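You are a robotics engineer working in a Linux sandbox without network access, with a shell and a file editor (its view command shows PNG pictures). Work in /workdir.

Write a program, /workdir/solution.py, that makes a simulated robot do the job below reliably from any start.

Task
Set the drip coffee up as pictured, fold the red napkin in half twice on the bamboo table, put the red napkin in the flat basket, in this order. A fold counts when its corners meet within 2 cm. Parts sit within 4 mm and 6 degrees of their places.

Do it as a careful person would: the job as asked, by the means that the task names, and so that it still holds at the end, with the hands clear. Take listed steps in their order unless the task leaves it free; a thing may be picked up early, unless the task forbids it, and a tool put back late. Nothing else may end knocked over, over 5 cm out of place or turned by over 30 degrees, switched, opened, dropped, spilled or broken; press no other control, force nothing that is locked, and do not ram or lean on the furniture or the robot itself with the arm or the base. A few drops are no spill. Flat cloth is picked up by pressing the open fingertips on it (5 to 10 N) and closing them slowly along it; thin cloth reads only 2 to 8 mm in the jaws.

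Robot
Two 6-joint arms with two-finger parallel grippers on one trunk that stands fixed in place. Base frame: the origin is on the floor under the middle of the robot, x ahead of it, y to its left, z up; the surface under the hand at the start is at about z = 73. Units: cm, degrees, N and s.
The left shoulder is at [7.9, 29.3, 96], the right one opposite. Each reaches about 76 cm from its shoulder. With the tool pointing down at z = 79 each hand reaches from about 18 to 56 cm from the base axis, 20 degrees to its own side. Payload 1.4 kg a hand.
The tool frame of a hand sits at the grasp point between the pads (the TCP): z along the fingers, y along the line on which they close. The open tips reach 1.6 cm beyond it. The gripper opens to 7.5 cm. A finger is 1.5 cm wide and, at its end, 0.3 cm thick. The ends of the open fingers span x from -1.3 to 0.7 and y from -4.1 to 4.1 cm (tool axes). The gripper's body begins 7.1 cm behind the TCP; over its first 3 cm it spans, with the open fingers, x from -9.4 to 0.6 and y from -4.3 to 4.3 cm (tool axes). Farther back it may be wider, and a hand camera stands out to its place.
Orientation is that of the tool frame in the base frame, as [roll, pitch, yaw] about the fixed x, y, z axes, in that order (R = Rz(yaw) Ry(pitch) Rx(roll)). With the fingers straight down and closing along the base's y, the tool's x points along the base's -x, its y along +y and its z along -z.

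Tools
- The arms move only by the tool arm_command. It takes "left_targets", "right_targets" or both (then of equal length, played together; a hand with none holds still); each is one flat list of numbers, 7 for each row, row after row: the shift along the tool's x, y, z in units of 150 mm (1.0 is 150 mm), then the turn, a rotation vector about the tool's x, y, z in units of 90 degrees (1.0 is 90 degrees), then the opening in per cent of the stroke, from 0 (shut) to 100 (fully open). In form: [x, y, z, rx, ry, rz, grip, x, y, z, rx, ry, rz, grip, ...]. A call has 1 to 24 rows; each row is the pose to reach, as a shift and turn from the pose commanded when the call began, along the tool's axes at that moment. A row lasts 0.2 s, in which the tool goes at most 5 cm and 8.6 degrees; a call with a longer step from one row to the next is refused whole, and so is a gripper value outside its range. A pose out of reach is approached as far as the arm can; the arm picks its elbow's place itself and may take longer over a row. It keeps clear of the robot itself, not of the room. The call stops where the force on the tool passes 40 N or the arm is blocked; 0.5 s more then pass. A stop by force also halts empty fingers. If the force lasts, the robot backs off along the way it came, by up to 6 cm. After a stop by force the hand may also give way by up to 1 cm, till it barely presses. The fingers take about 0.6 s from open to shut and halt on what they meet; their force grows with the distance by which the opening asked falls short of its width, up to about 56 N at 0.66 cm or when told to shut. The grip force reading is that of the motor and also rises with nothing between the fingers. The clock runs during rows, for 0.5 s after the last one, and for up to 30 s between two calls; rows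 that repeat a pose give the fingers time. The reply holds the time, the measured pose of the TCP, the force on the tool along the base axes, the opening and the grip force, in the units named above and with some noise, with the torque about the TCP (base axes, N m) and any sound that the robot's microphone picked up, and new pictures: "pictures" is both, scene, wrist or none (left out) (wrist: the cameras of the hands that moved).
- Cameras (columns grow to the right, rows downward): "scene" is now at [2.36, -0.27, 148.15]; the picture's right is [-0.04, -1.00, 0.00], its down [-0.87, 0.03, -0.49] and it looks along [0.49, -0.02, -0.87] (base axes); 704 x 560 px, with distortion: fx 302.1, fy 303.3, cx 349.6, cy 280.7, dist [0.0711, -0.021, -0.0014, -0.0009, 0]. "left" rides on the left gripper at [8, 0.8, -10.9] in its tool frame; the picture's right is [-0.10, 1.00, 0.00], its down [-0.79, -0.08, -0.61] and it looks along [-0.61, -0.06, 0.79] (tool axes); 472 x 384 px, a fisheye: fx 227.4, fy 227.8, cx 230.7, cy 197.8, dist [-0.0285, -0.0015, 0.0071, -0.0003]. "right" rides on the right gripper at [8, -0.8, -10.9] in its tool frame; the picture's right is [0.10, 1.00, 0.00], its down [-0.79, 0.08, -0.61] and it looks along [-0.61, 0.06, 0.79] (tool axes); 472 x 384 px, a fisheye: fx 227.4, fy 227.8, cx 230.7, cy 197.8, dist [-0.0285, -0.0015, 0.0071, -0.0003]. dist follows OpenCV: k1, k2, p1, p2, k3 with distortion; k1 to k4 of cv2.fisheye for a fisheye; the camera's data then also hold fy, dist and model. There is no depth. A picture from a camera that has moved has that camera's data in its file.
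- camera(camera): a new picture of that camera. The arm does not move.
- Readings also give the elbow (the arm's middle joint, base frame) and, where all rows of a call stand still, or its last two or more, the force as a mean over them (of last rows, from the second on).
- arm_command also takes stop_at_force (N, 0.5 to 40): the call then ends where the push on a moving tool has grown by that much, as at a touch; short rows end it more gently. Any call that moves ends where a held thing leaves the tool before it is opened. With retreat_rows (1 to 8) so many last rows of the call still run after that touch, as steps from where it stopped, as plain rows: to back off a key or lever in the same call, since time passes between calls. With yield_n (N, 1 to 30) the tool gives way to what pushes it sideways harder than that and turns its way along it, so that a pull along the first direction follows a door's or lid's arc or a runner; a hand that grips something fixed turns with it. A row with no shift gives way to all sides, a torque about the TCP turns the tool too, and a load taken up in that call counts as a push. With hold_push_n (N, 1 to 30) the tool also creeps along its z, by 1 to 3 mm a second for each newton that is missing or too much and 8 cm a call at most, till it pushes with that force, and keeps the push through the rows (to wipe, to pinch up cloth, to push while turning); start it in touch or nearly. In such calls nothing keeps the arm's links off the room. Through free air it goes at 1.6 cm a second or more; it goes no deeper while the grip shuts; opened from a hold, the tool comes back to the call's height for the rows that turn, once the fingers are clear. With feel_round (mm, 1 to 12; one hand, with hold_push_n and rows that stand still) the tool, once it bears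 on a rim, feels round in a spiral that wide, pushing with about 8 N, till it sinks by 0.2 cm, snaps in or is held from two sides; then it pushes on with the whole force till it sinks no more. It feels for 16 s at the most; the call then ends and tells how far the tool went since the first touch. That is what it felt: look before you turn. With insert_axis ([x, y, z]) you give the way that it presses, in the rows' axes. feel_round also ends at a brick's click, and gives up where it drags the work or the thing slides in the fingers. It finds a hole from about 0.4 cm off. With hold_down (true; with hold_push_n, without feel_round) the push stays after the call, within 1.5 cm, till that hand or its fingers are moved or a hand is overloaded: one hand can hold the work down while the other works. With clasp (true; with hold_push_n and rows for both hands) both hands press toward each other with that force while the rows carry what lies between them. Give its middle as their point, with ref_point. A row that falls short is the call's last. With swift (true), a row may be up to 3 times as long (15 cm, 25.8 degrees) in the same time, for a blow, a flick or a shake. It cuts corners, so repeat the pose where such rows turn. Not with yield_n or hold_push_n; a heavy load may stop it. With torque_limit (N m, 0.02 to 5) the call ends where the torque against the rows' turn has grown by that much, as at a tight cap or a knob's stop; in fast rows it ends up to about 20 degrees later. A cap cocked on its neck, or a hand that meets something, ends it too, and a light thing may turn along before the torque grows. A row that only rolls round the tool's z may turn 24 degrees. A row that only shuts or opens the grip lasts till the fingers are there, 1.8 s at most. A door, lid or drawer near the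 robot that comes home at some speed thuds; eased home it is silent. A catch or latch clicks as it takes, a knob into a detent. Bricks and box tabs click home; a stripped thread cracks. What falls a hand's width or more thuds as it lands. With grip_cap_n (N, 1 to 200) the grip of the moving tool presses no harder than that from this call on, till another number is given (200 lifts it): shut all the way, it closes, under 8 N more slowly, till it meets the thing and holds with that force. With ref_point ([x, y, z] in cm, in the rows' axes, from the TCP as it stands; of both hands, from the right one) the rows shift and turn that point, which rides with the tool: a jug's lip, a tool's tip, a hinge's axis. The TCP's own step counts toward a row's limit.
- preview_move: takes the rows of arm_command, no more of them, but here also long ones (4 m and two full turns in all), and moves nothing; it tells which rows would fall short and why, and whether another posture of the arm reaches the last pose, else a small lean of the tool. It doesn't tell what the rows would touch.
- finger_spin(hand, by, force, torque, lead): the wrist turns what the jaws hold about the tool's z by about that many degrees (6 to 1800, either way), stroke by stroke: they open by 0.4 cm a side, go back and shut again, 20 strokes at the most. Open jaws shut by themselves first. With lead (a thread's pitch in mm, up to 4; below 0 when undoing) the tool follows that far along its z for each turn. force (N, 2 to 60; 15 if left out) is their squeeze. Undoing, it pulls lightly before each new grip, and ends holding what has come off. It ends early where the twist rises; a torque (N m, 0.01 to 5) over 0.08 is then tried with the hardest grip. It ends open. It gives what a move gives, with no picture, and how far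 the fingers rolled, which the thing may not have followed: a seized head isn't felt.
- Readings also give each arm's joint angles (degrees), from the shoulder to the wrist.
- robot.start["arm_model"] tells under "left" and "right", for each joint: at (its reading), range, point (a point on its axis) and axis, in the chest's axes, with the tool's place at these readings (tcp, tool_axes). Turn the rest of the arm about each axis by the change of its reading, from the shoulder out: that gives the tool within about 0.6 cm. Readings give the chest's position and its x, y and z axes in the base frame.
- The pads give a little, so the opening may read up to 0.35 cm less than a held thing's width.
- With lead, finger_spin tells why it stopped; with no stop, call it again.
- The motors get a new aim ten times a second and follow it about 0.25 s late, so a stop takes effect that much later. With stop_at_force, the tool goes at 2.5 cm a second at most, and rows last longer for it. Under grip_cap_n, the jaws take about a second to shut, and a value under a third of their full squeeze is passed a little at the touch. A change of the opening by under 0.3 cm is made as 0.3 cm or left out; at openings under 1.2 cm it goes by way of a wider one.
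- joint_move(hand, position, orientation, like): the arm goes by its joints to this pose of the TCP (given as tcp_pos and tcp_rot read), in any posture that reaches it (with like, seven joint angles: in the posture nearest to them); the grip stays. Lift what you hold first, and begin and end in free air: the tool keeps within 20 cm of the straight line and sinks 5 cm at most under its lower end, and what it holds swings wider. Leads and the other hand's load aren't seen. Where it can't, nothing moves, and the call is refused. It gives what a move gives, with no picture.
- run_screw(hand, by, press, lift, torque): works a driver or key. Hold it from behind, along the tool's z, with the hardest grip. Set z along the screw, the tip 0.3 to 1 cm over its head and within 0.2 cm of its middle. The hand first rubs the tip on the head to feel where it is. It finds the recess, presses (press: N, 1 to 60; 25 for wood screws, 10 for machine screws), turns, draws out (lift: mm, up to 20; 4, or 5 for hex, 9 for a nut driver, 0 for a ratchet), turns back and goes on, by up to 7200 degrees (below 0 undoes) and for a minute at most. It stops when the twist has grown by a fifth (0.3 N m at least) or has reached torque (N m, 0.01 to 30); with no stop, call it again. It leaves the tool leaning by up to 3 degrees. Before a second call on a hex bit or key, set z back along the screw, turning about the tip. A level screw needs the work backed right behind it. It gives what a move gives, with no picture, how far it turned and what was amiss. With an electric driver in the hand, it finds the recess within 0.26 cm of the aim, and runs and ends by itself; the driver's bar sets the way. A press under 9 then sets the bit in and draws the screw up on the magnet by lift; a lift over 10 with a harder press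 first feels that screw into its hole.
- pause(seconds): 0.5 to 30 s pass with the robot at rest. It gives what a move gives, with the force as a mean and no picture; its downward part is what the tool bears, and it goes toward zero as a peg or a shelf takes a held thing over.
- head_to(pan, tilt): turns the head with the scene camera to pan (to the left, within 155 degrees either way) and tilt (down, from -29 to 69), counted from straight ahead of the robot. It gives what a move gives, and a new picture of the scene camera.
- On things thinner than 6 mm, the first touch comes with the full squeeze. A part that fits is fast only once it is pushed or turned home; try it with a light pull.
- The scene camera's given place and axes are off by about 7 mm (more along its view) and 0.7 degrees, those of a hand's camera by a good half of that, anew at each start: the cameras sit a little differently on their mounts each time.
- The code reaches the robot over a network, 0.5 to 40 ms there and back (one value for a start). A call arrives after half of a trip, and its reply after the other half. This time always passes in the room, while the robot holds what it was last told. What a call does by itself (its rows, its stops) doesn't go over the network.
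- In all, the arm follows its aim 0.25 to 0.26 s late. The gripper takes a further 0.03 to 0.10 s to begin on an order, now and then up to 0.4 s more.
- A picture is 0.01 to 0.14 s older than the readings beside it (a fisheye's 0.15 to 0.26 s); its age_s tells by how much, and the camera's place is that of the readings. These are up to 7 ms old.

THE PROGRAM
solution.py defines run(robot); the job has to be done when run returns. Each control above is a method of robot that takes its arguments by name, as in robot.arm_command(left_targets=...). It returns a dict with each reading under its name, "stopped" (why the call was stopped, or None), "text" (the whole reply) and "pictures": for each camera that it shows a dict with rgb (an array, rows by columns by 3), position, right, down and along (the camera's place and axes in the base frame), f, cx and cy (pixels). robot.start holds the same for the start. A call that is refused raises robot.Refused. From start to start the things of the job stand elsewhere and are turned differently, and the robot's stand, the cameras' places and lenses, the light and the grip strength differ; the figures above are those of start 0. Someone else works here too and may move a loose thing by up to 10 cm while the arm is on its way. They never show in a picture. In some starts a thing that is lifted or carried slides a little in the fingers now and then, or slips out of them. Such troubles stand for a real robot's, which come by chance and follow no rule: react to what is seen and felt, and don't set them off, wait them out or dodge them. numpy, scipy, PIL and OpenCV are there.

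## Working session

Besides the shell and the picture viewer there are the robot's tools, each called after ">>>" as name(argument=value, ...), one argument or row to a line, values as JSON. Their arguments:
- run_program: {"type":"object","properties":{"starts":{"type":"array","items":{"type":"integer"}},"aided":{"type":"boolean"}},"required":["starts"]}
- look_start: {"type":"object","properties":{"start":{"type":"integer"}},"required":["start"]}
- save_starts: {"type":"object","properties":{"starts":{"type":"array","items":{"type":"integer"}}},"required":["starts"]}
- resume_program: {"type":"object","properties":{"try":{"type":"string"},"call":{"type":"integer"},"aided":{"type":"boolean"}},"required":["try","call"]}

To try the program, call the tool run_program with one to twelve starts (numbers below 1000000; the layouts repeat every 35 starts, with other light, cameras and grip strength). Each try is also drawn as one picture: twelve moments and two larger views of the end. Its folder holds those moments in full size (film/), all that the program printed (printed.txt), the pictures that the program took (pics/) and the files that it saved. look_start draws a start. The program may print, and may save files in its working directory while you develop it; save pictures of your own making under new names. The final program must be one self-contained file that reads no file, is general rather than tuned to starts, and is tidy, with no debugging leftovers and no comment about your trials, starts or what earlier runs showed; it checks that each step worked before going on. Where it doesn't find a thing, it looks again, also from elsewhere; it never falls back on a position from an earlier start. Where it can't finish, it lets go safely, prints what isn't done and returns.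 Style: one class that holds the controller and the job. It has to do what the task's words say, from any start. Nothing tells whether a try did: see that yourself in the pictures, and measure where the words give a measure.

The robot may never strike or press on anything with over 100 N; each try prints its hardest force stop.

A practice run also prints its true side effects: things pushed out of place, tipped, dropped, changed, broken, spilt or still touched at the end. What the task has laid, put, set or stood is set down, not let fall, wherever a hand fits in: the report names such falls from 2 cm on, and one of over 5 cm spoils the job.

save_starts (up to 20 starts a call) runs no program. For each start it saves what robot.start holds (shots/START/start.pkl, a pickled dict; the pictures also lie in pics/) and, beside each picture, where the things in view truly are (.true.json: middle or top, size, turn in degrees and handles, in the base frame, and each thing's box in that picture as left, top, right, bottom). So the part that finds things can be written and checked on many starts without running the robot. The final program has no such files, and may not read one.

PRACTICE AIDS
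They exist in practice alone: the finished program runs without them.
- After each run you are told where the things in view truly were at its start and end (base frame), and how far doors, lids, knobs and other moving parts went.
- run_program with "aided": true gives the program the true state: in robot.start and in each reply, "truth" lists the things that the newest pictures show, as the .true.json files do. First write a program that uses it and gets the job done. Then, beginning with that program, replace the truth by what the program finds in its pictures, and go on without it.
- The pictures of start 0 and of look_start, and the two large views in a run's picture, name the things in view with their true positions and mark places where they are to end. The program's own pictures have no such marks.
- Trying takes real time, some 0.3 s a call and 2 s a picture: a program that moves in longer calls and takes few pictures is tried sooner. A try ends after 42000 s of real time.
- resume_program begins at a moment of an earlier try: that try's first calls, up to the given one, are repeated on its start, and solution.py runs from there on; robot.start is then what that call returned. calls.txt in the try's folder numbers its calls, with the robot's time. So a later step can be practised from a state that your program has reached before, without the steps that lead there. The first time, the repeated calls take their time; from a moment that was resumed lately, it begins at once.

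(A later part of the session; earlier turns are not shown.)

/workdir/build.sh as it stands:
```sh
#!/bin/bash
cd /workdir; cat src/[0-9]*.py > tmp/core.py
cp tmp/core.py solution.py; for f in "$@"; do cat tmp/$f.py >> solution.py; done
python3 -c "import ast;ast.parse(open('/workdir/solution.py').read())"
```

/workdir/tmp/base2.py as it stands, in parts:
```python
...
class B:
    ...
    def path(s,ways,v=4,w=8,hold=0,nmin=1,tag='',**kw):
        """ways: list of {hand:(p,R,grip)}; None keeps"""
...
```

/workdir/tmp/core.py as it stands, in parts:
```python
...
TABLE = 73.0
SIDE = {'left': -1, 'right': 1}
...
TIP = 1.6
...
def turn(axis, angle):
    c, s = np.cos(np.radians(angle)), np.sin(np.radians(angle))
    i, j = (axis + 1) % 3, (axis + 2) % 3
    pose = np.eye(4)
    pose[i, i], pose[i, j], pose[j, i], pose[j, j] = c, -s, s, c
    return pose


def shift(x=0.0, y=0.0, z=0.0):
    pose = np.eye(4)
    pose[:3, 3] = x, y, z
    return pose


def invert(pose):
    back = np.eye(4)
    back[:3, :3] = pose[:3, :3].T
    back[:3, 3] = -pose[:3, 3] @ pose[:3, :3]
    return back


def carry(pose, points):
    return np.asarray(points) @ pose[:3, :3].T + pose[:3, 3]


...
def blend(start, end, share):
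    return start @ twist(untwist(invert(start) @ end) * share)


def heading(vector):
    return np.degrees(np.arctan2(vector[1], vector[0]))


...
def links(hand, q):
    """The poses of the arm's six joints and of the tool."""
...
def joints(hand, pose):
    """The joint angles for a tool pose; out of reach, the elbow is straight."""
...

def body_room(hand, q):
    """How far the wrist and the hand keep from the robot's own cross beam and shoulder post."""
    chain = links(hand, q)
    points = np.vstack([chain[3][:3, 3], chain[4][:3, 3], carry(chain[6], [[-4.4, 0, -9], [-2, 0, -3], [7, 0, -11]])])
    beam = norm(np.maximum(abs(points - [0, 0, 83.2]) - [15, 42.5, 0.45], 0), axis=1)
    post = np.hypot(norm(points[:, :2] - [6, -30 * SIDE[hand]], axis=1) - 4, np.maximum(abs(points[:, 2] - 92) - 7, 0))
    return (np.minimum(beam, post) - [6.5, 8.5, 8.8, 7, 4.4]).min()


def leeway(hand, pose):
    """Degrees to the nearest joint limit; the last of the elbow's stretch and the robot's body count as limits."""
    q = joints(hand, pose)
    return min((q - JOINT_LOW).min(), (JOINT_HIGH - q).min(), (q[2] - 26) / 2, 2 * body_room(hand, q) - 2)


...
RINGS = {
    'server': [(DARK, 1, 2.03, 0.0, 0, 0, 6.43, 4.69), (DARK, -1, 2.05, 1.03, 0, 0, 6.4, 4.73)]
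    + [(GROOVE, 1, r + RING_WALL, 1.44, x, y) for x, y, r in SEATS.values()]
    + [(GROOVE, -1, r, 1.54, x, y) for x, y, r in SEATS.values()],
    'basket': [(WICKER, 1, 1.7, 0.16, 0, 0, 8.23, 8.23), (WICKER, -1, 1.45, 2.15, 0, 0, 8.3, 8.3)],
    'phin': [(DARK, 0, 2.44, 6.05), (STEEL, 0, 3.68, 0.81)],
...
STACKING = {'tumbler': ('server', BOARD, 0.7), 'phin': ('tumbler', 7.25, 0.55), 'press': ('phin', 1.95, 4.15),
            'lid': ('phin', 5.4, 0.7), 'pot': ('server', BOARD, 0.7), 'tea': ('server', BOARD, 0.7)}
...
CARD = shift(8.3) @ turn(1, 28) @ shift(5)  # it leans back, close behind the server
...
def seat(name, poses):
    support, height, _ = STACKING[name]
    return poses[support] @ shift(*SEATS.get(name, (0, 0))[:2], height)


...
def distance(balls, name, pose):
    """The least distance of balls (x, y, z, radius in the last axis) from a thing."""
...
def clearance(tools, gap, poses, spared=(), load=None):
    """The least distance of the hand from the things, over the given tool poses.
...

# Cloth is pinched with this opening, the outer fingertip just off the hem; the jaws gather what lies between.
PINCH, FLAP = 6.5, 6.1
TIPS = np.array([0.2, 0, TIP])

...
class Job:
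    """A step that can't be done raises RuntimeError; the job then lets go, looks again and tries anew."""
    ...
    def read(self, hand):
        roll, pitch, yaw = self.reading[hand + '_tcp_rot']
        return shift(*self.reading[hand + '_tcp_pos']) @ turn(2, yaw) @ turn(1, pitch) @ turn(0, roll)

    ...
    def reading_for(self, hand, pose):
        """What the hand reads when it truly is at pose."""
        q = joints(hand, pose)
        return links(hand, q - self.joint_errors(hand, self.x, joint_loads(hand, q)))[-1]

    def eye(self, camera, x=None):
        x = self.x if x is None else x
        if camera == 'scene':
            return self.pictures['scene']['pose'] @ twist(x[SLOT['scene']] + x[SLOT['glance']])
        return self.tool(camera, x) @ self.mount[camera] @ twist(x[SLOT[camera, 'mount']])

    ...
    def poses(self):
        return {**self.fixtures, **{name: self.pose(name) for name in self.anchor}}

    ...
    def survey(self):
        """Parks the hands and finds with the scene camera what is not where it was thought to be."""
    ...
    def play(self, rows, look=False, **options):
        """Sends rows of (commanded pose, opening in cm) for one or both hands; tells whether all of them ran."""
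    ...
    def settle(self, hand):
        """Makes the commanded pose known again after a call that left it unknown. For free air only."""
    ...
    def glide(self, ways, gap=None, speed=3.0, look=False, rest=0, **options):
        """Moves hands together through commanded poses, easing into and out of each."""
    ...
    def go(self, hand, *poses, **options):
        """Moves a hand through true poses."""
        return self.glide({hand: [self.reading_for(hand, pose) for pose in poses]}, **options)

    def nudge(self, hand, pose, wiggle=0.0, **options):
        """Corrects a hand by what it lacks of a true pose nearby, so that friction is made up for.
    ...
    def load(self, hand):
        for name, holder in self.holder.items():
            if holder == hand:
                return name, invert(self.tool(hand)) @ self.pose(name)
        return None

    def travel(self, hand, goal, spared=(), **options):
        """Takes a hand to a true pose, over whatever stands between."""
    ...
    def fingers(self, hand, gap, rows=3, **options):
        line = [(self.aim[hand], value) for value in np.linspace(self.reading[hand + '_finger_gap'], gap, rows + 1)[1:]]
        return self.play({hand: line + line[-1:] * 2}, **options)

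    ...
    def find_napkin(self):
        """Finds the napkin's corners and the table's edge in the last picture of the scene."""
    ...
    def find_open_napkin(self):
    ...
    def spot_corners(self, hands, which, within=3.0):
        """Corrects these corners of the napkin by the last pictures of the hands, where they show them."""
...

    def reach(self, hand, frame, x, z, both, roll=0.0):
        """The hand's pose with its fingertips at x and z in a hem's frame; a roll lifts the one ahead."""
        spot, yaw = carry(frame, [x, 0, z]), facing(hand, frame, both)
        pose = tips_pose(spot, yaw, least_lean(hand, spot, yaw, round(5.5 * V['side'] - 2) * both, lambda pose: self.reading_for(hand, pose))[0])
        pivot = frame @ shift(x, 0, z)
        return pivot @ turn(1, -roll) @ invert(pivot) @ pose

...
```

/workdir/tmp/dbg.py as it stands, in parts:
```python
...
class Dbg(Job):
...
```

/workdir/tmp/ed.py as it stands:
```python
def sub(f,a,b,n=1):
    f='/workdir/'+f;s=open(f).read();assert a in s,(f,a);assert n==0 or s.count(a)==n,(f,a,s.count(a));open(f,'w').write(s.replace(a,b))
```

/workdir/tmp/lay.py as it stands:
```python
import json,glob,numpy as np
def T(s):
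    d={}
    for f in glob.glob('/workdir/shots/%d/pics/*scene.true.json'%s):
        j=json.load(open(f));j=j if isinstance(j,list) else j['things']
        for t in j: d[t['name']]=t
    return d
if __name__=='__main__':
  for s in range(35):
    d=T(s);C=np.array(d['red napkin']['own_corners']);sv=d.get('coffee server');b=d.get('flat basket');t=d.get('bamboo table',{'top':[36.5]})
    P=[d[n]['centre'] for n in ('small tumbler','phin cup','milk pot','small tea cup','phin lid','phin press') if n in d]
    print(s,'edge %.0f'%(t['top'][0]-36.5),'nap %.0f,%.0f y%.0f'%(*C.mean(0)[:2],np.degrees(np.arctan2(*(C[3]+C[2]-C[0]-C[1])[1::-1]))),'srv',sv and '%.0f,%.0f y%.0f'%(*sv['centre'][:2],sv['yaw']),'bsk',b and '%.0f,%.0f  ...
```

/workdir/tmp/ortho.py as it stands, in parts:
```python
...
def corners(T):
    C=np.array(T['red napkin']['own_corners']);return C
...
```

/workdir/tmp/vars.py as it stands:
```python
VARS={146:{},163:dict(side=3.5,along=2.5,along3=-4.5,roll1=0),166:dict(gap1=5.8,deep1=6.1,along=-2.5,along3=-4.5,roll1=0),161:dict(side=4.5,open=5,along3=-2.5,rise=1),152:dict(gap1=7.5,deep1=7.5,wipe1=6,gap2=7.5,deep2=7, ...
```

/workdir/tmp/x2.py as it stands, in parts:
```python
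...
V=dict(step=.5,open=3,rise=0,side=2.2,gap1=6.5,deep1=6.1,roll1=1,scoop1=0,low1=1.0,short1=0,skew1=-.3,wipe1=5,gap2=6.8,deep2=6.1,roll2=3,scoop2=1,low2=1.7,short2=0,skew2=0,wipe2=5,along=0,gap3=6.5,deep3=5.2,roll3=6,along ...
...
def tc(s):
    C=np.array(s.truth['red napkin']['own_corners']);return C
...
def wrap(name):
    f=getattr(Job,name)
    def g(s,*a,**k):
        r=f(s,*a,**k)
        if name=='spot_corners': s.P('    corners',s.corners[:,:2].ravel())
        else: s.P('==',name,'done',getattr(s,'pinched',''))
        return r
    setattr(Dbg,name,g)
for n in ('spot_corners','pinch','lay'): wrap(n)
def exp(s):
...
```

```bash
cd /workdir; cat tmp/plan1.py; python3 - <<'E'
import sys;sys.path.insert(0,'tmp')
from ed import sub
sub('src/10_geom.py','''def body_room(hand, q):
    """How far the wrist and the hand keep from the robot's own cross beam and shoulder post."""
    chain = links(hand, q)
    points = np.vstack([chain[3][:3, 3], chain[4][:3, 3], carry(chain[6], [[-4.4, 0, -9], [-2, 0, -3], [7, 0, -11]])])
''','''# The robot keeps balls of these radii round its wrist, gripper, fingers and camera clear of itself.
GUARD = np.array([6.5, 8.5, 8.8, 7, 4.4])


def guard_points(hand, q):
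    chain = links(hand, q)
    return np.vstack([chain[3][:3, 3], chain[4][:3, 3], carry(chain[6], [[-4.4, 0, -9], [-2, 0, -3], [7, 0, -11]])])


def room_between(poses):
    """How far the two hands' guards keep apart."""
    left, right = (guard_points(hand, joints(hand, poses[hand])) for hand in SIDE)
    return (norm(left[:, None] - right, axis=2) - GUARD[:, None] - GUARD).min()


def body_room(hand, q):
    """How far the wrist and the hand keep from the robot's own cross beam and shoulder post."""
    points = guard_points(hand, q)
''')
sub('src/10_geom.py',"- [6.5, 8.5, 8.8, 7, 4.4]).min()","- GUARD).min()")
t=open('src/40_plan.py').read();i=t.index('\n\n# Cloth is pinched with this opening');open('src/40_plan.py','w').write(t[:i])
E
cat > src/45_cloth.py <<'E'


# ---------------------------------------------------------------- how the hands hold cloth

TIPS = np.array([0.2, 0, TIP])
SQUARE = 30.3


def tips_pose(spot, yaw, lean, roll=0.0):
    """The tool's pose with its fingertips at a spot; a roll tilts it sideways."""
    return shift(*spot) @ turn(2, yaw) @ turn(0, roll) @ turn(1, 180 - lean) @ shift(*-TIPS)


def strain(hand, pose, gap, poses):
    """What speaks against a pose: joint limits, reach and nearby things."""
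    q = joints(hand, pose)
    short = norm((links(hand, q)[-1] - pose)[:3, 3])
    room = clearance([pose], gap, poses, ('table', 'basket'))
    return max(6 - leeway(hand, pose), 0) ** 2 / 5 + 3 * short + 3 * max(1.5 - room, 0) ** 2


def ease(aims, poses, guesses=None, level=(), fixed=None, gap=0.0):
    """For each hand's spot and yaw, the least swing, lean and roll that reach it with ease; and their cost.

    The hands in level keep both fingertips equally high. fixed holds the pose of a hand that stays.
    """
    def tool(hand, tilt):
        return tips_pose(aims[hand][0], aims[hand][1] + tilt[0], *tilt[1:])

    def own_cost(hand, tilt):
        weights = [1 / 15 if hand in level else 1 / 30, 1 / 40, 1 / 30]
        return np.sum(((tilt - [0, 10, 0]) * weights) ** 2) + strain(hand, tool(hand, tilt), gap, poses)

    def crowding(tilts):
        tools = {**(fixed or {}), **{hand: tool(hand, tilt) for hand, tilt in tilts.items()}}
        return 3 * max(1.2 - room_between(tools), 0) ** 2 if len(tools) > 1 else 0

    tilts = {hand: np.array((guesses or {}).get(hand, (0, 10, 0)), float) * [1, 1, hand not in level] for hand in aims}
    costs = {hand: own_cost(hand, tilts[hand]) for hand in aims}
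    crowd = crowding(tilts)
    for step in (12, 6, 3):
        for _ in range(6):
            before = sum(costs.values()) + crowd
            for hand, i, way in itertools.product(aims, range(3), (step, -step)):
                if i < 2 or hand not in level:
                    trial = {**tilts, hand: tilts[hand] + way * np.eye(3)[i]}
                    cost = own_cost(hand, trial[hand])
                    if cost < costs[hand] + crowd and cost + (jam := crowding(trial)) < costs[hand] + crowd:
                        tilts, costs[hand], crowd = trial, cost, jam
            if sum(costs.values()) + crowd > before - 1e-6:
                break
    return {hand: tool(hand, tilts[hand]) for hand in aims}, tilts, sum(costs.values()) + crowd


def flat_frame(point, yaw):
    return shift(*point[:2], TABLE) @ turn(2, yaw)


def side_frame(left, right):
    """The frame in the middle of a side with these ends, x pointing into the cloth."""
    return flat_frame((left + right) / 2, heading(left - right) - 90)


def corner_aims(frame, x, z, width, facings):
    """Each hand's spot and yaw for holding the corners of a side, x ahead of its frame and z over it."""
    return {hand: (carry(frame, [x, -SIDE[hand] * width / 2, z]), heading(frame[:2, 0]) + 45 * SIDE[hand] + 90 * facing)
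            for hand, facing in facings.items()}
E
cat > tmp/plan2.py <<'E'
import sys,pickle,time;sys.path.insert(0,'/workdir/tmp')
from core import *
from lay import T
np.set_printoptions(precision=0,suppress=True,linewidth=200)
LY=pickle.load(open('/workdir/tmp/layouts.pkl','rb'))
def world(s):
    P=dict(LY[s]);P.pop('napkin',None)
    for n in STACKING: P[n]=seat(n,P)
    P['table']=shift(z=TABLE);P['card']=shift(*P['server'][:3,3])@CARD
    d=T(s);C=np.array(d['red napkin']['own_corners']);edge=d.get('bamboo table',{'top':[70]})['top'][0]-35.3
    return P,C,edge
if __name__=='__main__':
  for s in map(int,sys.argv[1:]):
    P,C,edge=world(s);H=side_frame(C[0],C[1]);t0=time.time()
    print('layout',s,'edge',edge,'near',C[:2,:2].ravel())
    for hand in SIDE:
        for f in (1,-1):
            r=[ease(corner_aims(H,x,z,27,{hand:f}),P,level=[hand]*(z==0))[1:] for x,z in ((1.5,0),(8,31))]
            print('  pinch1',hand,f,[(t[hand],round(c,1)) for t,c in r])
    for th in (0,20,40):
        S=flat_frame([0,0],th-90);pts=np.array([[x,y,0] for x in (0,9,19) for y in (-15,-7,0,7,15)])
        S=shift(max(edge+2,26)-carry(S,pts)[:,0].min(),-10)@S
        while distance(np.column_stack([carry(S,pts),0*pts[:,0]]),'server',P['server'])<2.5 or S[1,3]<P['server'][1,3]+10: S=shift(y=1)@S
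        out=[];g=None
        for x,z in ((-3,31),(18,11),(2,1)):
            _,g,c=ease(corner_aims(S,x,z,27,{'left':1,'right':1}),P,g);out.append((g['left'],g['right'],round(c,1)))
        print(' th',th,S[:2,3],*out)
        E=S@shift(7.2,-15)@turn(2,90)
        for fl,fr in itertools.product((1,-1),(1,-1)):
            out=[];g=None
            for x,z,lv in ((2,0,['left']),(6,31,[]),(18,11,[]),(2,1.5,[])):
                _,g,c=ease(corner_aims(E,x,z,10,{'left':fl,'right':fr}),P,g,lv);out.append(round(c,1))
                if z==0: out+=[g['left'],g['right']]
            print('    fold2',fl,fr,*out)
    print(time.time()-t0)
E
./build.sh; cd tmp; python3 plan2.py 12 18 2>&1 | sed 's/array//g;s/np.float64//g;s/\. / /g;s/\.\]/]/g;s/\.,/,/g;s/  */ /g'
```

```text
import sys,time
sys.path.insert(0,'/workdir/tmp')
from shapefit import *
from col import truth
def layout(s):
    T=truth(s)
    for f in glob.glob('/workdir/runs/*/log.pkl'):
        if len(tposes(T))==8: break
        if int(f[14:17])>9: continue
        if int(f.split('start')[1].split('/')[0])%35==s:
            for tag,r,_ in pickle.load(open(f,'rb'))[:4]:
                for t in r.get('truth') or []: T.setdefault(t['name'],t)
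    P=tposes(T);P['table']=shift(0,0,73);P['card']=shift(P['server'][0,3],P['server'][1,3],73)@CARD;return P
if __name__=='__main__':
  Ls={s:layout(s) for s in range(35)};pickle.dump(Ls,open('/workdir/tmp/layouts.pkl','wb'))
  for s,P in Ls.items():
    P=dict(P);line='%2d %4.1f %5.1f %4d '%(s,*P['server'][:2,3],heading(P['server'][:,0]));t=time.time()
    for name in STACKING:
        if name in P:
            m,h,l,y0,y1=plan_part(name,P);line+='|%s %4.1f %s%2d %3d %3d'%(name[:2],m,(h or '-')[0],l,y0,y1)
        P[name]=seat(name,P)
    print(line,'%.0fs'%(time.time()-t))
layout 12 edge 29.700000000000003 near [33 27 33 -3]
 pinch1 left 1 [(([ 0, 10, 0]), (0.0)), (([ 0, 22, 0]), (0.1))]
 pinch1 left -1 [(([ 6, -2, 0]), (0.3)), (([12, -2, 12]), (0.4))]
 pinch1 right 1 [(([ 0, 10, 0]), (0.0)), (([-21, 28, -12]), (0.9))]
 pinch1 right -1 [(([ 0, 10, 0]), (0.0)), (([15, 22, 12]), (0.5))]
 th 0 [47 13] (([ 0, 34, 24]), ([ 0, 40, 0]), (1.6)) (([-9, 34, 24]), ([ 0, 28, 0]), (1.3)) (([ 0, 22, 3]), ([ 0, 10, 0]), (0.1))
 fold2 1 1 2.2 [ 0 -14 0] [ 0 34 -36] 1.7 1.9 1.5
 fold2 1 -1 115.5 [12 7 0] [ 0 10 -3] 1.4 1.3 1.3
 fold2 -1 1 4.7 [12 46 0] [ 6 40 -36] 3.5 4.0 3.3
 fold2 -1 -1 2.3 [ 9 43 0] [-12 -20 18] 1.9 1.9 1.6
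 th 20 [46 9] (([ 0, 37, 0]), ([-18, 22, 6]), (1.0)) (([ 0, 49, 0]), ([ 0, 10, 0]), (1.0)) (([ 0, 19, 0]), ([ 0, 10, 0]), (0.1))
 fold2 1 1 2.7 [ 0 -26 0] [-24 34 -27] 2.3 3.4 2.4
 fold2 1 -1 1.1 [ 0 -14 0] [ 9 1 24] 1.3 1.1 1.1
 fold2 -1 1 7.9 [ 6 46 0] [-24 34 -51] 4.1 6.6 4.1
 fold2 -1 -1 2.1 [ 3 43 0] [-12 -20 21] 2.2 2.0 1.6
 th 40 [43 8] (([ 0, 28, 0]), ([ 0, 22, 0]), (0.3)) (([ 0, 40, -12]), ([ 0, 10, 0]), (0.7)) (([ 0, 10, 0]), ([ 0, 10, 0]), (0.0))
 fold2 1 1 6.6 [ -9 -26 0] [-54 46 0] 6.7 9.1 4.9
 fold2 1 -1 1.5 [ -9 -23 0] [ 0 -2 18] 1.4 1.4 1.2
 fold2 -1 1 21.2 [ 9 46 0] [-48 34 -51] 6.8 9.1 6.4
 fold2 -1 -1 2.1 [ 3 43 0] [-12 -20 21] 2.4 3.2 1.5
4.258257150650024
layout 18 edge 34.7 near [42 37 44 7]
 pinch1 left 1 [(([ 0, 10, 0]), (0.0)), (([ 0, 22, -6]), (0.1))]
 pinch1 left -1 [(([24, 4, 0]), (2.6)), (([ 18, -14, 9]), (0.8))]
 pinch1 right 1 [(([ 15, -11, 0]), (1.3)), (([-21, 28, -36]), (2.1))]
 pinch1 right -1 [(([12, 37, 0]), (1.1)), (([27, 46, 24]), (2.3))]
 th 0 [52 21] (([ 3, 40, 24]), ([-6, 46, 30]), (3.1)) (([ 0, 40, 12]), ([ 0, 16, 0]), (0.7)) (([ 0, 28, 6]), ([ 0, 25, 0]), (0.4))
 fold2 1 1 2.2 [ 0 -14 0] [ 0 34 -36] 2.7 2.0 1.7
 fold2 1 -1 115.5 [12 7 0] [ 0 10 -3] 1.7 1.5 1.4
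 fold2 -1 1 6.1 [24 43 0] [ 9 37 -42] 5.5 5.5 4.5
 fold2 -1 -1 4.3 [24 43 0] [ -9 -20 15] 3.7 3.5 2.1
 th 20 [51 17] (([-12, 34, 24]), ([-24, 34, 24]), (2.8)) (([-18, 46, 18]), ([ 0, 16, -3]), (1.6)) (([ 0, 28, 0]), ([ 0, 10, 0]), (0.2))
 fold2 1 1 2.3 [ 0 -26 0] [-18 34 -24] 3.1 3.6 2.0
 fold2 1 -1 115.5 [12 7 0] [ 0 10 -3] 1.5 1.6 1.5
 fold2 -1 1 7.0 [ 9 46 0] [-21 40 -39] 4.2 6.3 3.5
 fold2 -1 -1 2.1 [ 3 43 0] [-12 -20 21] 2.2 2.5 1.7
 th 40 [48 15] (([ 0, 34, 0]), ([ 0, 34, 0]), (0.7)) (([ 0, 49, 0]), ([ 0, 10, 0]), (1.0)) (([ 0, 16, 0]), ([ 0, 10, 0]), (0.0))
 fold2 1 1 4.7 [ 3 -26 0] [-48 46 0] 6.2 9.6 3.8
 fold2 1 -1 1.1 [ 0 -20 0] [ 3 4 21] 2.3 2.1 1.6
 fold2 -1 1 16.0 [15 46 0] [-48 46 0] 7.6 9.2 8.5
 fold2 -1 -1 2.2 [ 3 43 0] [-12 -20 24] 3.4 3.8 1.6
4.987868309020996
```

```bash
cd /workdir; python3 - <<'E'
import sys;sys.path.insert(0,'tmp')
from ed import sub
sub('src/45_cloth.py',"weights = [1 / 15 if hand in level else 1 / 30, 1 / 40, 1 / 30]","weights = [1 / 15, 1 / 18, 0] if hand in level else [1 / 30, 1 / 40, 1 / 30]")
open('src/45_cloth.py','a').write('''

def inward(corners, i):
    """The heading of the diagonal that leads from a corner into the cloth."""
    return heading(sum((other - corners[i]) / norm(other - corners[i]) for other in corners[[i - 1, i - 3]]))


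def strip_site(poses, edge):
    """Where the first fold's open side is laid: a frame with x toward the fold, so that the strip points at the robot."""
    site = flat_frame([0, 0], V['theta'] - 90)
    area = np.array([[x, y, 0] for x in np.linspace(0, 19, 5) for y in np.linspace(-15, 15, 7)])
    site = shift(max(edge + 2, 26) - carry(site, area)[:, 0].min(), poses['server'][1, 3] + 10) @ site
    while any(distance(np.column_stack([carry(site, area), np.full(len(area), 2.5)]), name, pose) < 0
              for name, pose in poses.items() if name in RINGS):
        site = shift(y=1) @ site
    return site
''')
t=open('src/70_napkin.py').read();i=t.index('    def reach(self, hand, frame, x, z, both')
open('src/70_napkin.py','w').write(t[:i]+'''    def lead(self, *aims, **options):
        """Moves the hands' fingertips through spots, each hand tilted as its reach and the other hand ask."""
        ways = {hand: [] for hand in aims[0]}
        for aim in aims:
            tools, tilts, _ = ease(aim, self.poses(), self.tilts)
            self.tilts.update(tilts)
            for hand, way in ways.items():
                way.append(self.reading_for(hand, tools[hand]))
        if not self.glide(ways, **options):
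            raise RuntimeError('the arms did not get to where they were sent')
        return tools

    def pinch(self, hand, i, facing, gap, deep, hover, holding=None):
        """Gathers a corner between the fingers. holding is the spot and yaw of the other hand, which makes room."""
        def aim(z, swing=0.0):
            yaw = inward(self.corners, i) + swing
            return carry(flat_frame(self.corners[i], yaw), [deep - gap / 2, 0, z]), yaw + 90 * facing

        def over(z):
            return tips_pose(*aim(z, swing), lean, V['roll'] * facing)

        guesses = {other: (0, -20, 25 * SIDE[other]) for other in holding or ()}
        tools, tilts, _ = ease({**(holding or {}), hand: aim(0)}, self.poses(), guesses, [hand], gap=gap)
        self.tilts.update(tilts)
        swing, lean, _ = tilts[hand]
        for other in holding or ():
            self.go(other, tools[other], speed=1.5)
        self.travel(hand, shift(y=-4 * SIDE[hand]) @ over(9), gap=gap, look=True)
        for height in (hover + 3, hover):
            self.spot_corners([hand], [i])
            self.go(hand, over(height), speed=2.0, look=True)
        self.anchor.pop('napkin', None)
        self.spot_corners([hand], [i], 1.0)
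        for _ in range(2):
            if norm((over(hover) - self.tool(hand))[:2, 3]) > 0.2:
                self.nudge(hand, over(hover - 0.3))
        self.play({hand: [(self.aim[hand], gap)] * 6}, hold_push_n=7, grip_cap_n=200)
        way = turn(2, inward(self.corners, i) + swing)[:3, 0]
        self.pinched = carry(invert(flat_frame(self.corners[i], heading(way))) @ self.tool(hand), TIPS), swing, lean
        for _ in range(4):
            left = self.reading[hand + '_finger_gap']
            shares = [*np.linspace(0, 1, int(left / 0.35) + 2)[1:], 1, 1]
            if self.play({hand: [(shift(*way * share * left / 2 * V['scoop']) @ self.aim[hand], left * (1 - share))
                                 for share in shares]}, look=True, hold_push_n=7):
                break
        self.glide({hand: [shift(z=2.5) @ self.aim[hand]]}, gap=0, speed=1.2, look=True)
        self.settle(hand)
        if self.reading[hand + '_finger_gap'] < 0.07:
            raise RuntimeError('the fingers did not catch the napkin')
        return carry(self.tool(hand), TIPS) * [1, 1, 0] + [0, 0, TABLE + 2], aim(0)[1]

    def release(self, tools, facings, opening):
        """Opens the outer fingers, so that the gathered corners fall outward, and lifts the hands."""
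        for hand, goal in tools.items():
            for _ in range(2):
                if abs(goal - self.tool(hand))[:3, 3].max() > 0.25:
                    self.nudge(hand, goal)
        self.play({hand: [(shift(z=gap / 3) @ self.aim[hand] @ shift(y=facings[hand] * gap / 2), gap)
                          for gap in [*np.linspace(0, opening, 5)[1:], opening, opening]] for hand in tools}, look=True)
        self.glide({hand: [shift(0, -3 * SIDE[hand], 6) @ self.aim[hand]] for hand in tools}, speed=2.0, look=True)

    def fold(self, site, facings, layers):
        """Lifts the napkin by its near corners, lays its lower half down at the site and the upper half back on it."""
        def aims(frame, x, z):
            return corner_aims(frame, x, z, width, facings)

        gap, deep, hover = V['gap%d' % layers], V['deep%d' % layers], 0.4 + 0.7 * layers
        self.tilts = {}
        start, width = side_frame(*self.corners[:2]), norm(self.corners[0] - self.corners[1]) - 1.41 * deep - V['slack%d' % layers]
        first = self.pinch('left', 0, facings['left'], gap, deep, hover)
        self.pinch('right', 1, facings['right'], gap + 0.5 * (layers - 1), deep, hover, {'left': first})
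        hang = SQUARE - 0.7 * deep
        self.lead(aims(start, 3, 6), aims(start, 6, 18), aims(start, 8, hang + 2), speed=2.0, look=True)
        self.lead(*(aims(blend(start @ shift(8), site @ shift(-2), share), 0, hang + 2) for share in (1 / 3, 2 / 3, 1)), speed=2.0, look=True)
        self.lead(aims(site, 3.5, hang - 3), aims(site, 10, hang - 10), aims(site, 17, hang - 17), speed=1.5, look=True)
        self.corners = carry(site, [[x, y * (width / 2 + 0.7 * deep), 0.2] for x, y in ((0, 1), (0, -1), (15, -1), (15, 1))])
        self.spot_corners(facings, (0, 1), 5)
        for x, z in ((11, 8.5), (5.5, 5)):
            self.lead(aims(side_frame(*self.corners[:2]), x, z), speed=1.5, look=True)
            self.spot_corners(facings, (0, 1), 2)
        tools = self.lead(aims(side_frame(*self.corners[:2]), 0.7 * deep - V['over%d' % layers], V['low%d' % layers]), speed=1.5, look=True)
        self.release(tools, facings, V['open%d' % layers])

    def first_fold(self):
        self.survey()
        self.find_open_napkin()
        self.fold(strip_site(self.poses(), self.edge), {'left': 1, 'right': 1}, 1)

    def second_fold(self):
        self.survey()
        self.find_napkin()
        self.fold(side_frame(*self.corners[:2]) @ shift(1), {'left': 1, 'right': -1}, 2)

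    def stow(self):
        def aims(frame, x, z):
            return {'right': (carry(frame, [x, 0, z]), heading(frame[:2, 0]) + 90)}

        self.survey()
        self.find_napkin()
        self.tilts, deep = {}, V['deep3']
        self.pinch('right', 0, 1, V['gap3'], deep, 2.2)
        start, basket = flat_frame(self.corners[0], inward(self.corners, 0)), self.pose('basket')
        end = basket @ turn(2, -90 * round(heading(basket[:2, 0]) / 90) - 45) @ shift(-10)
        hang = 20.5 - deep
        self.lead(aims(start, deep + 1, 6), aims(start, deep + 6, hang + 6), speed=2.0, look=True)
        self.lead(aims(end, 4, hang + 6), aims(end, 21, hang + 5), speed=2.0, look=True)
        self.lead(aims(end, 21, hang + 1), aims(end, 17, hang - 2), aims(end, 10, hang - 9), speed=1.5, look=True)
        self.release(self.lead(aims(end, deep, 1.6), speed=1.5, look=True), {'right': 1}, V['open3'])
        self.survey()
''')
t=open('tmp/x2.py').read()
import re
t=re.sub(r"V=dict\(.*\)\n","V=dict(theta=25,roll=1,scoop=1,gap1=3.6,deep1=2.7,slack1=.3,over1=.5,low1=.8,open1=3,gap2=4.6,deep2=3.5,slack2=0,over2=.7,low2=1.5,open2=2.5,gap3=6,deep3=4.4,open3=4,coffee=0,cheat=1)\n",t,1)
t=t.replace("for n in ('spot_corners','pinch','lay'): wrap(n)","""for n in ('pinch','release'): wrap(n)
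def spot(s,hands,which,within=3.0):
    before=s.corners.copy();Job.spot_corners(s,hands,which,within);C=tc(s)
    for i in which:
        k=np.argmin(norm((C-s.corners[i])[:,:2],axis=1)+5*(C[:,2]>74));e=(s.corners[i]-C[k])[:2]
        s.P('    corner',i,'moved',(s.corners[i]-before[i])[:2],'err',e,'of',k)
        if V['cheat'] and len(hands)==2 and within==5:
            k=np.argmin(norm((C-before[i])[:,:2],axis=1)+5*(C[:,2]>75))
            if norm((C[k]-before[i])[:2])<6 and norm((C[k]-s.corners[i])[:2])>1.2: s.corners[i,:2]=C[k,:2];s.P('    CHEAT')
Dbg.spot_corners=spot""")
open('tmp/x2.py','w').write(t)
E
python3 - <<'E'
import sys;sys.path.insert(0,'/workdir/tmp')
from core import *
# signs: roll must lift the outer tip?; release must move along -inward
for facing in (1,-1):
    p=tips_pose([0,0,0],0+90*facing,10,1*facing)
    print(facing,'tool y',p[:3,1].round(3),' tip at +x (inner) z',[ (carry(p,[.2,y,1.6])[[0,2]]).round(3) for y in (-2,2)])
E
```

```text
1 tool y [-1.     0.     0.017]  tip at +x (inner) z [array([ 2.   , -0.035]), array([-2.   ,  0.035])]
-1 tool y [ 1.     0.    -0.017]  tip at +x (inner) z [array([-2.   ,  0.035]), array([ 2.   , -0.035])]<stdin>:134: DeprecationWarning: 'count' is passed as positional argument
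```

```bash
cd /workdir; python3 - <<'E'
import sys;sys.path.insert(0,'tmp')
from ed import sub
sub('src/70_napkin.py',"V['roll'] * facing)","-V['roll'] * (hover - 0.4) / 0.7 * facing)")
E
echo "VARS={216:{},222:dict(scoop=0.5),233:dict(deep1=3.3,gap1=4.2,theta=15),243:dict(deep2=4.4,gap2=5.4),219:dict(roll=1.4),227:dict(deep2=3,gap2=4,theta=32,scoop=.5)}" > tmp/vars.py; ./build.sh dbg vars x2; tail -32 solution.py | head -12
```

```text
        return r
    setattr(Dbg,name,g)
for n in ('pinch','release'): wrap(n)
def spot(s,hands,which,within=3.0):
    before=s.corners.copy();Job.spot_corners(s,hands,which,within);C=tc(s)
    for i in which:
        k=np.argmin(norm((C-s.corners[i])[:,:2],axis=1)+5*(C[:,2]>74));e=(s.corners[i]-C[k])[:2]
        s.P('    corner',i,'moved',(s.corners[i]-before[i])[:2],'err',e,'of',k)
        if V['cheat'] and len(hands)==2 and within==5:
            k=np.argmin(norm((C-before[i])[:,:2],axis=1)+5*(C[:,2]>75))
            if norm((C[k]-before[i])[:2])<6 and norm((C[k]-s.corners[i])[:2])>1.2: s.corners[i,:2]=C[k,:2];s.P('    CHEAT')
Dbg.spot_corners=spot
```

>>> run_program(
  starts=[216,222,233,243,219,227],
  aided=true,
)

```text
start 216: the program ran to its end; ended at 227 s after 88 calls; force stops 0; side effects: none; picture: runs/022_start216/film.png
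truly, at the start (base frame, cm): coffee server middle [56.1, -22.8, 73.9], turned -94.0 degrees; small tumbler middle [38.5, -13.8, 76.9], turned -152.0 degrees; phin cup middle [31.0, -23.6, 76.0], turned -172.0 degrees; phin press middle [29.7, -13.2, 75.0], turned -174.0 degrees; phin lid middle [42.5, -23.5, 74.5], turned -86.0 degrees; milk pot middle [33.9, -31.6, 75.3], turned -95.0 degrees; small tea cup middle [42.5, -32.3, 75.1], turned -91.0 degrees; red napkin middle [45.2, 7.6, 73.0], its own corners [[29.3, 23.1, 73.1], [29.8, -7.2, 73.1], [60.2, -7.3, 73.1], [59.6, 23.0, 73.1]], 100% lying open; bamboo table top [60.0, 21.5, 73.0], turned -90.0 degrees; guest basket top [42.6, -47.4, 73.4], turned -85.0 degrees; flat basket middle [42.6, -47.4, 74.2], turned -85.0 degrees
truly, at the end (base frame, cm): coffee server middle [56.1, -22.8, 73.9], turned -94.0 degrees; small tumbler middle [38.5, -13.8, 76.9], turned -152.0 degrees; phin cup middle [31.0, -23.6, 76.0], turned -172.0 degrees; phin press middle [29.7, -13.2, 75.0], turned -174.0 degrees; phin lid middle [42.5, -23.5, 74.5], turned -86.0 degrees; milk pot middle [33.9, -31.6, 75.3], turned -95.0 degrees; small tea cup middle [42.5, -32.3, 75.1], turned -91.0 degrees; red napkin middle [44.1, -49.3, 74.7], its own corners [[38.3, -41.9, 73.8], [37.0, -42.5, 75.6], [36.8, -43.9, 75.5], [41.5, -60.4, 73.7]], 27% lying open; bamboo table top [60.0, 21.5, 73.0], turned -90.0 degrees; guest basket top [42.6, -47.4, 73.4], turned -85.0 degrees; flat basket middle [42.6, -47.4, 74.2], turned -85.0 degrees; teal t-shirt middle [51.6, 50.5, 73.2], its own corners (two of the hem, then the upper outer ends) [[29.7, 32.3, 73.2], [27.3, 65.5, 73.2], [61.3, 76.5, 73.3], [64.8, 26.2, 73.3]], the middle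 of its top edge [71.8, 52.0, 73.2], 100% lying open

start 222: the program ran to its end; ended at 232 s after 83 calls; force stops 0; side effects: none; picture: runs/022_start222/film.png
truly, at the start (base frame, cm): coffee server middle [61.4, -17.6, 73.9], turned -85.0 degrees; small tumbler middle [43.5, -9.9, 76.9], turned 165.0 degrees; phin cup middle [38.9, -18.8, 76.0], turned 0.0 degrees; phin press middle [32.5, -11.2, 75.0], turned -7.0 degrees; phin lid middle [47.8, -19.0, 74.5], turned -90.0 degrees; milk pot middle [34.2, -27.9, 75.3], turned 20.0 degrees; small tea cup middle [43.3, -27.2, 75.1], turned -78.0 degrees; red napkin middle [48.7, 11.4, 73.0], its own corners [[33.3, 27.4, 73.1], [32.8, -2.9, 73.1], [63.2, -3.9, 73.1], [63.6, 26.3, 73.1]], 100% lying open; bamboo table top [65.0, 26.5, 73.0], turned -90.0 degrees; guest basket top [46.0, -42.3, 73.4], turned -90.0 degrees; flat basket middle [46.0, -42.3, 74.2], turned -90.0 degrees
truly, at the end (base frame, cm): coffee server middle [61.4, -17.6, 73.9], turned -85.0 degrees; small tumbler middle [43.5, -9.9, 76.9], turned 165.0 degrees; phin cup middle [38.9, -18.8, 76.0], turned 0.0 degrees; phin press middle [32.5, -11.2, 75.0], turned -7.0 degrees; phin lid middle [47.8, -19.0, 74.5], turned -90.0 degrees; milk pot middle [34.2, -27.9, 75.3], turned 20.0 degrees; small tea cup middle [43.3, -27.2, 75.1], turned -78.0 degrees; red napkin middle [46.4, -42.8, 74.0], its own corners [[39.7, -37.2, 73.5], [41.4, -38.7, 73.9], [39.7, -37.7, 75.2], [36.9, -38.1, 73.5]], 28% lying open; bamboo table top [65.0, 26.5, 73.0], turned -90.0 degrees; guest basket top [46.0, -42.3, 73.4], turned -90.0 degrees; flat basket middle [46.0, -42.3, 74.2], turned -90.0 degrees

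start 233: the program ran to its end; ended at 233 s after 91 calls; force stops 0; side effects: none; picture: runs/022_start233/film.png
truly, at the start (base frame, cm): coffee server middle [64.5, -23.6, 73.9], turned 3.0 degrees; small tumbler middle [50.1, -15.2, 76.9], turned -70.0 degrees; phin cup middle [39.2, -22.4, 76.0], turned -93.0 degrees; phin press middle [35.1, -14.2, 75.0], turned -88.0 degrees; phin lid middle [50.3, -24.1, 74.5], turned -83.0 degrees; milk pot middle [34.9, -33.9, 75.3], turned 174.0 degrees; small tea cup middle [44.4, -31.7, 75.1], turned -102.0 degrees; red napkin middle [48.0, 6.5, 73.0], its own corners [[32.0, 21.8, 73.1], [32.7, -8.4, 73.1], [63.1, -8.2, 73.1], [62.3, 22.0, 73.1]], 100% lying open; bamboo table top [65.0, 21.5, 73.0], turned -90.0 degrees; guest basket top [51.0, -47.1, 73.4], turned -87.0 degrees; flat basket middle [51.0, -47.1, 74.2], turned -87.0 degrees
truly, at the end (base frame, cm): coffee server middle [64.5, -23.6, 73.9], turned 3.0 degrees; small tumbler middle [50.1, -15.2, 76.9], turned -70.0 degrees; phin cup middle [39.2, -22.4, 76.0], turned -93.0 degrees; phin press middle [35.1, -14.2, 75.0], turned -88.0 degrees; phin lid middle [50.3, -24.1, 74.5], turned -83.0 degrees; milk pot middle [34.9, -33.9, 75.3], turned 174.0 degrees; small tea cup middle [44.4, -31.7, 75.1], turned -102.0 degrees; red napkin middle [53.9, -48.6, 74.6], its own corners [[50.9, -46.1, 73.6], [45.4, -42.5, 73.5], [44.0, -42.7, 74.1], [50.9, -44.2, 73.6]], 27% lying open; bamboo table top [65.0, 21.5, 73.0], turned -90.0 degrees; guest basket top [51.0, -47.1, 73.4], turned -87.0 degrees; flat basket middle [51.0, -47.1, 74.2], turned -87.0 degrees; teal t-shirt middle [56.6, 50.5, 73.2], its own corners (two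 of the hem, then the upper outer ends) [[34.7, 32.3, 73.2], [32.3, 65.5, 73.2], [66.3, 76.5, 73.3], [69.8, 26.2, 73.3]], the middle of its top edge [76.8, 52.0, 73.2], 100% lying open

start 243: the program ran to its end; ended at 228 s after 89 calls; force stops 0; side effects: none; picture: runs/022_start243/film.png
truly, at the start (base frame, cm): coffee server middle [60.7, -21.8, 73.9], turned -89.0 degrees; small tumbler middle [39.8, -8.9, 76.9], turned -177.0 degrees; phin cup middle [33.0, -22.6, 76.0], turned -89.0 degrees; phin press middle [30.8, -9.4, 75.0], turned -63.0 degrees; phin lid middle [47.6, -17.5, 74.5], turned -94.0 degrees; milk pot middle [26.6, -32.8, 75.3], turned 9.0 degrees; small tea cup middle [42.1, -28.4, 75.1], turned -89.0 degrees; red napkin middle [48.6, 12.1, 73.0], its own corners [[33.4, 28.2, 73.1], [32.6, -2.0, 73.1], [62.9, -3.4, 73.1], [63.7, 26.8, 73.1]], 100% lying open; bamboo table top [60.0, 26.5, 73.0], turned -90.0 degrees; guest basket top [41.3, -43.1, 73.4], turned -85.0 degrees; flat basket middle [41.3, -43.1, 74.2], turned -85.0 degrees
truly, at the end (base frame, cm): coffee server middle [60.7, -21.8, 73.9], turned -89.0 degrees; small tumbler middle [39.8, -8.9, 76.9], turned -177.0 degrees; phin cup middle [33.0, -22.6, 76.1], turned -89.0 degrees; phin press middle [30.8, -9.5, 75.0], turned -63.0 degrees; phin lid middle [47.6, -17.5, 74.5], turned -94.0 degrees; milk pot middle [26.6, -32.8, 75.3], turned 9.0 degrees; small tea cup middle [42.1, -28.4, 75.1], turned -89.0 degrees; red napkin middle [41.9, -40.5, 74.5], its own corners [[40.6, -52.7, 73.5], [30.9, -28.9, 73.1], [51.2, -39.7, 73.1], [35.3, -37.9, 75.1]], 44% lying open; bamboo table top [60.0, 26.5, 73.0], turned -90.0 degrees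; guest basket top [41.3, -43.1, 73.4], turned -85.0 degrees; flat basket middle [41.3, -43.1, 74.2], turned -85.0 degrees; teal t-shirt middle [51.6, 55.5, 73.2], its own corners (two of the hem, then the upper outer ends) [[29.7, 37.3, 73.2], [27.3, 70.5, 73.2], [61.3, 81.5, 73.3], [64.8, 31.2, 73.3]], the middle of its top edge [71.8, 57.0, 73.2], 100% lying open

start 219: the program ran to its end; ended at 227 s after 87 calls; force stops 0; side effects: none; picture: runs/022_start219/film.png
truly, at the start (base frame, cm): coffee server middle [64.5, -24.0, 73.9], turned -90.0 degrees; small tumbler middle [50.0, -13.8, 76.9], turned -97.0 degrees; phin cup middle [43.4, -23.8, 76.0], turned -170.0 degrees; phin press middle [40.1, -12.7, 75.0], turned -91.0 degrees; phin lid middle [52.5, -22.0, 74.5], turned -80.0 degrees; milk pot middle [40.1, -34.0, 75.3], turned -90.0 degrees; small tea cup middle [51.0, -32.2, 75.1], turned -83.0 degrees; red napkin middle [53.2, 6.3, 73.0], its own corners [[39.0, 23.4, 73.1], [36.3, -6.7, 73.1], [66.5, -10.1, 73.1], [69.2, 20.0, 73.1]], 100% lying open; bamboo table top [70.0, 21.5, 73.0], turned -90.0 degrees; guest basket top [54.0, -48.4, 73.4], turned -94.0 degrees; flat basket middle [54.0, -48.4, 74.2], turned -94.0 degrees
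truly, at the end (base frame, cm): coffee server middle [64.5, -24.0, 73.9], turned -90.0 degrees; small tumbler middle [50.0, -13.9, 76.9], turned -87.0 degrees; phin cup middle [43.4, -23.8, 76.1], turned -170.0 degrees; phin press middle [40.1, -12.7, 75.0], turned -91.0 degrees; phin lid middle [52.5, -22.0, 74.5], turned -80.0 degrees; milk pot middle [40.1, -34.0, 75.3], turned -90.0 degrees; small tea cup middle [51.0, -32.2, 75.1], turned -83.0 degrees; red napkin middle [56.0, -46.0, 74.8], its own corners [[50.3, -45.7, 73.6], [48.3, -43.5, 74.3], [49.7, -51.5, 73.5], [53.9, -30.7, 73.2]], 34% lying open; bamboo table top [70.0, 21.5, 73.0], turned -90.0 degrees; guest basket top [54.0, -48.4, 73.4], turned -94.0 degrees; flat basket middle [54.0, -48.4, 74.2], turned -94.0 degrees

start 227: the program ran to its end; ended at 245 s after 87 calls; force stops 0; side effects: none; picture: runs/022_start227/film.png
truly, at the start (base frame, cm): coffee server middle [66.1, -21.6, 73.9], turned -89.0 degrees; small tumbler middle [53.3, -10.6, 76.9], turned -97.0 degrees; phin cup middle [44.3, -19.0, 76.0], turned -88.0 degrees; phin press middle [45.0, -9.6, 75.0], turned -95.0 degrees; phin lid middle [53.7, -19.7, 74.5], turned -90.0 degrees; milk pot middle [41.7, -27.5, 75.3], turned -43.0 degrees; small tea cup middle [49.3, -27.1, 75.1], turned -98.0 degrees; red napkin middle [55.1, 10.9, 73.0], its own corners [[39.6, 26.8, 73.1], [39.3, -3.5, 73.1], [69.7, -4.3, 73.1], [69.9, 25.9, 73.1]], 100% lying open; bamboo table top [70.0, 26.5, 73.0], turned -90.0 degrees; guest basket top [51.1, -42.9, 73.4], turned -86.0 degrees; flat basket middle [51.1, -42.9, 74.2], turned -86.0 degrees
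truly, at the end (base frame, cm): coffee server middle [66.1, -21.6, 73.9], turned -89.0 degrees; small tumbler middle [50.8, -12.5, 76.9], turned -98.0 degrees; phin cup middle [44.3, -19.0, 76.0], turned -88.0 degrees; phin press middle [45.0, -9.6, 75.0], turned -95.0 degrees; phin lid middle [53.7, -19.7, 74.5], turned -90.0 degrees; milk pot middle [41.7, -27.5, 75.3], turned -43.0 degrees; small tea cup middle [49.3, -27.1, 75.1], turned -98.0 degrees; red napkin middle [50.0, -46.5, 74.8], its own corners [[45.9, -37.9, 73.5], [45.8, -40.3, 74.2], [45.4, -40.4, 75.1], [46.6, -39.7, 73.5]], 23% lying open; bamboo table top [70.0, 26.5, 73.0], turned -90.0 degrees; guest basket top [51.1, -42.9, 73.4], turned -86.0 degrees; flat basket middle [51.1, -42.9, 74.2], turned -86.0 degrees
```

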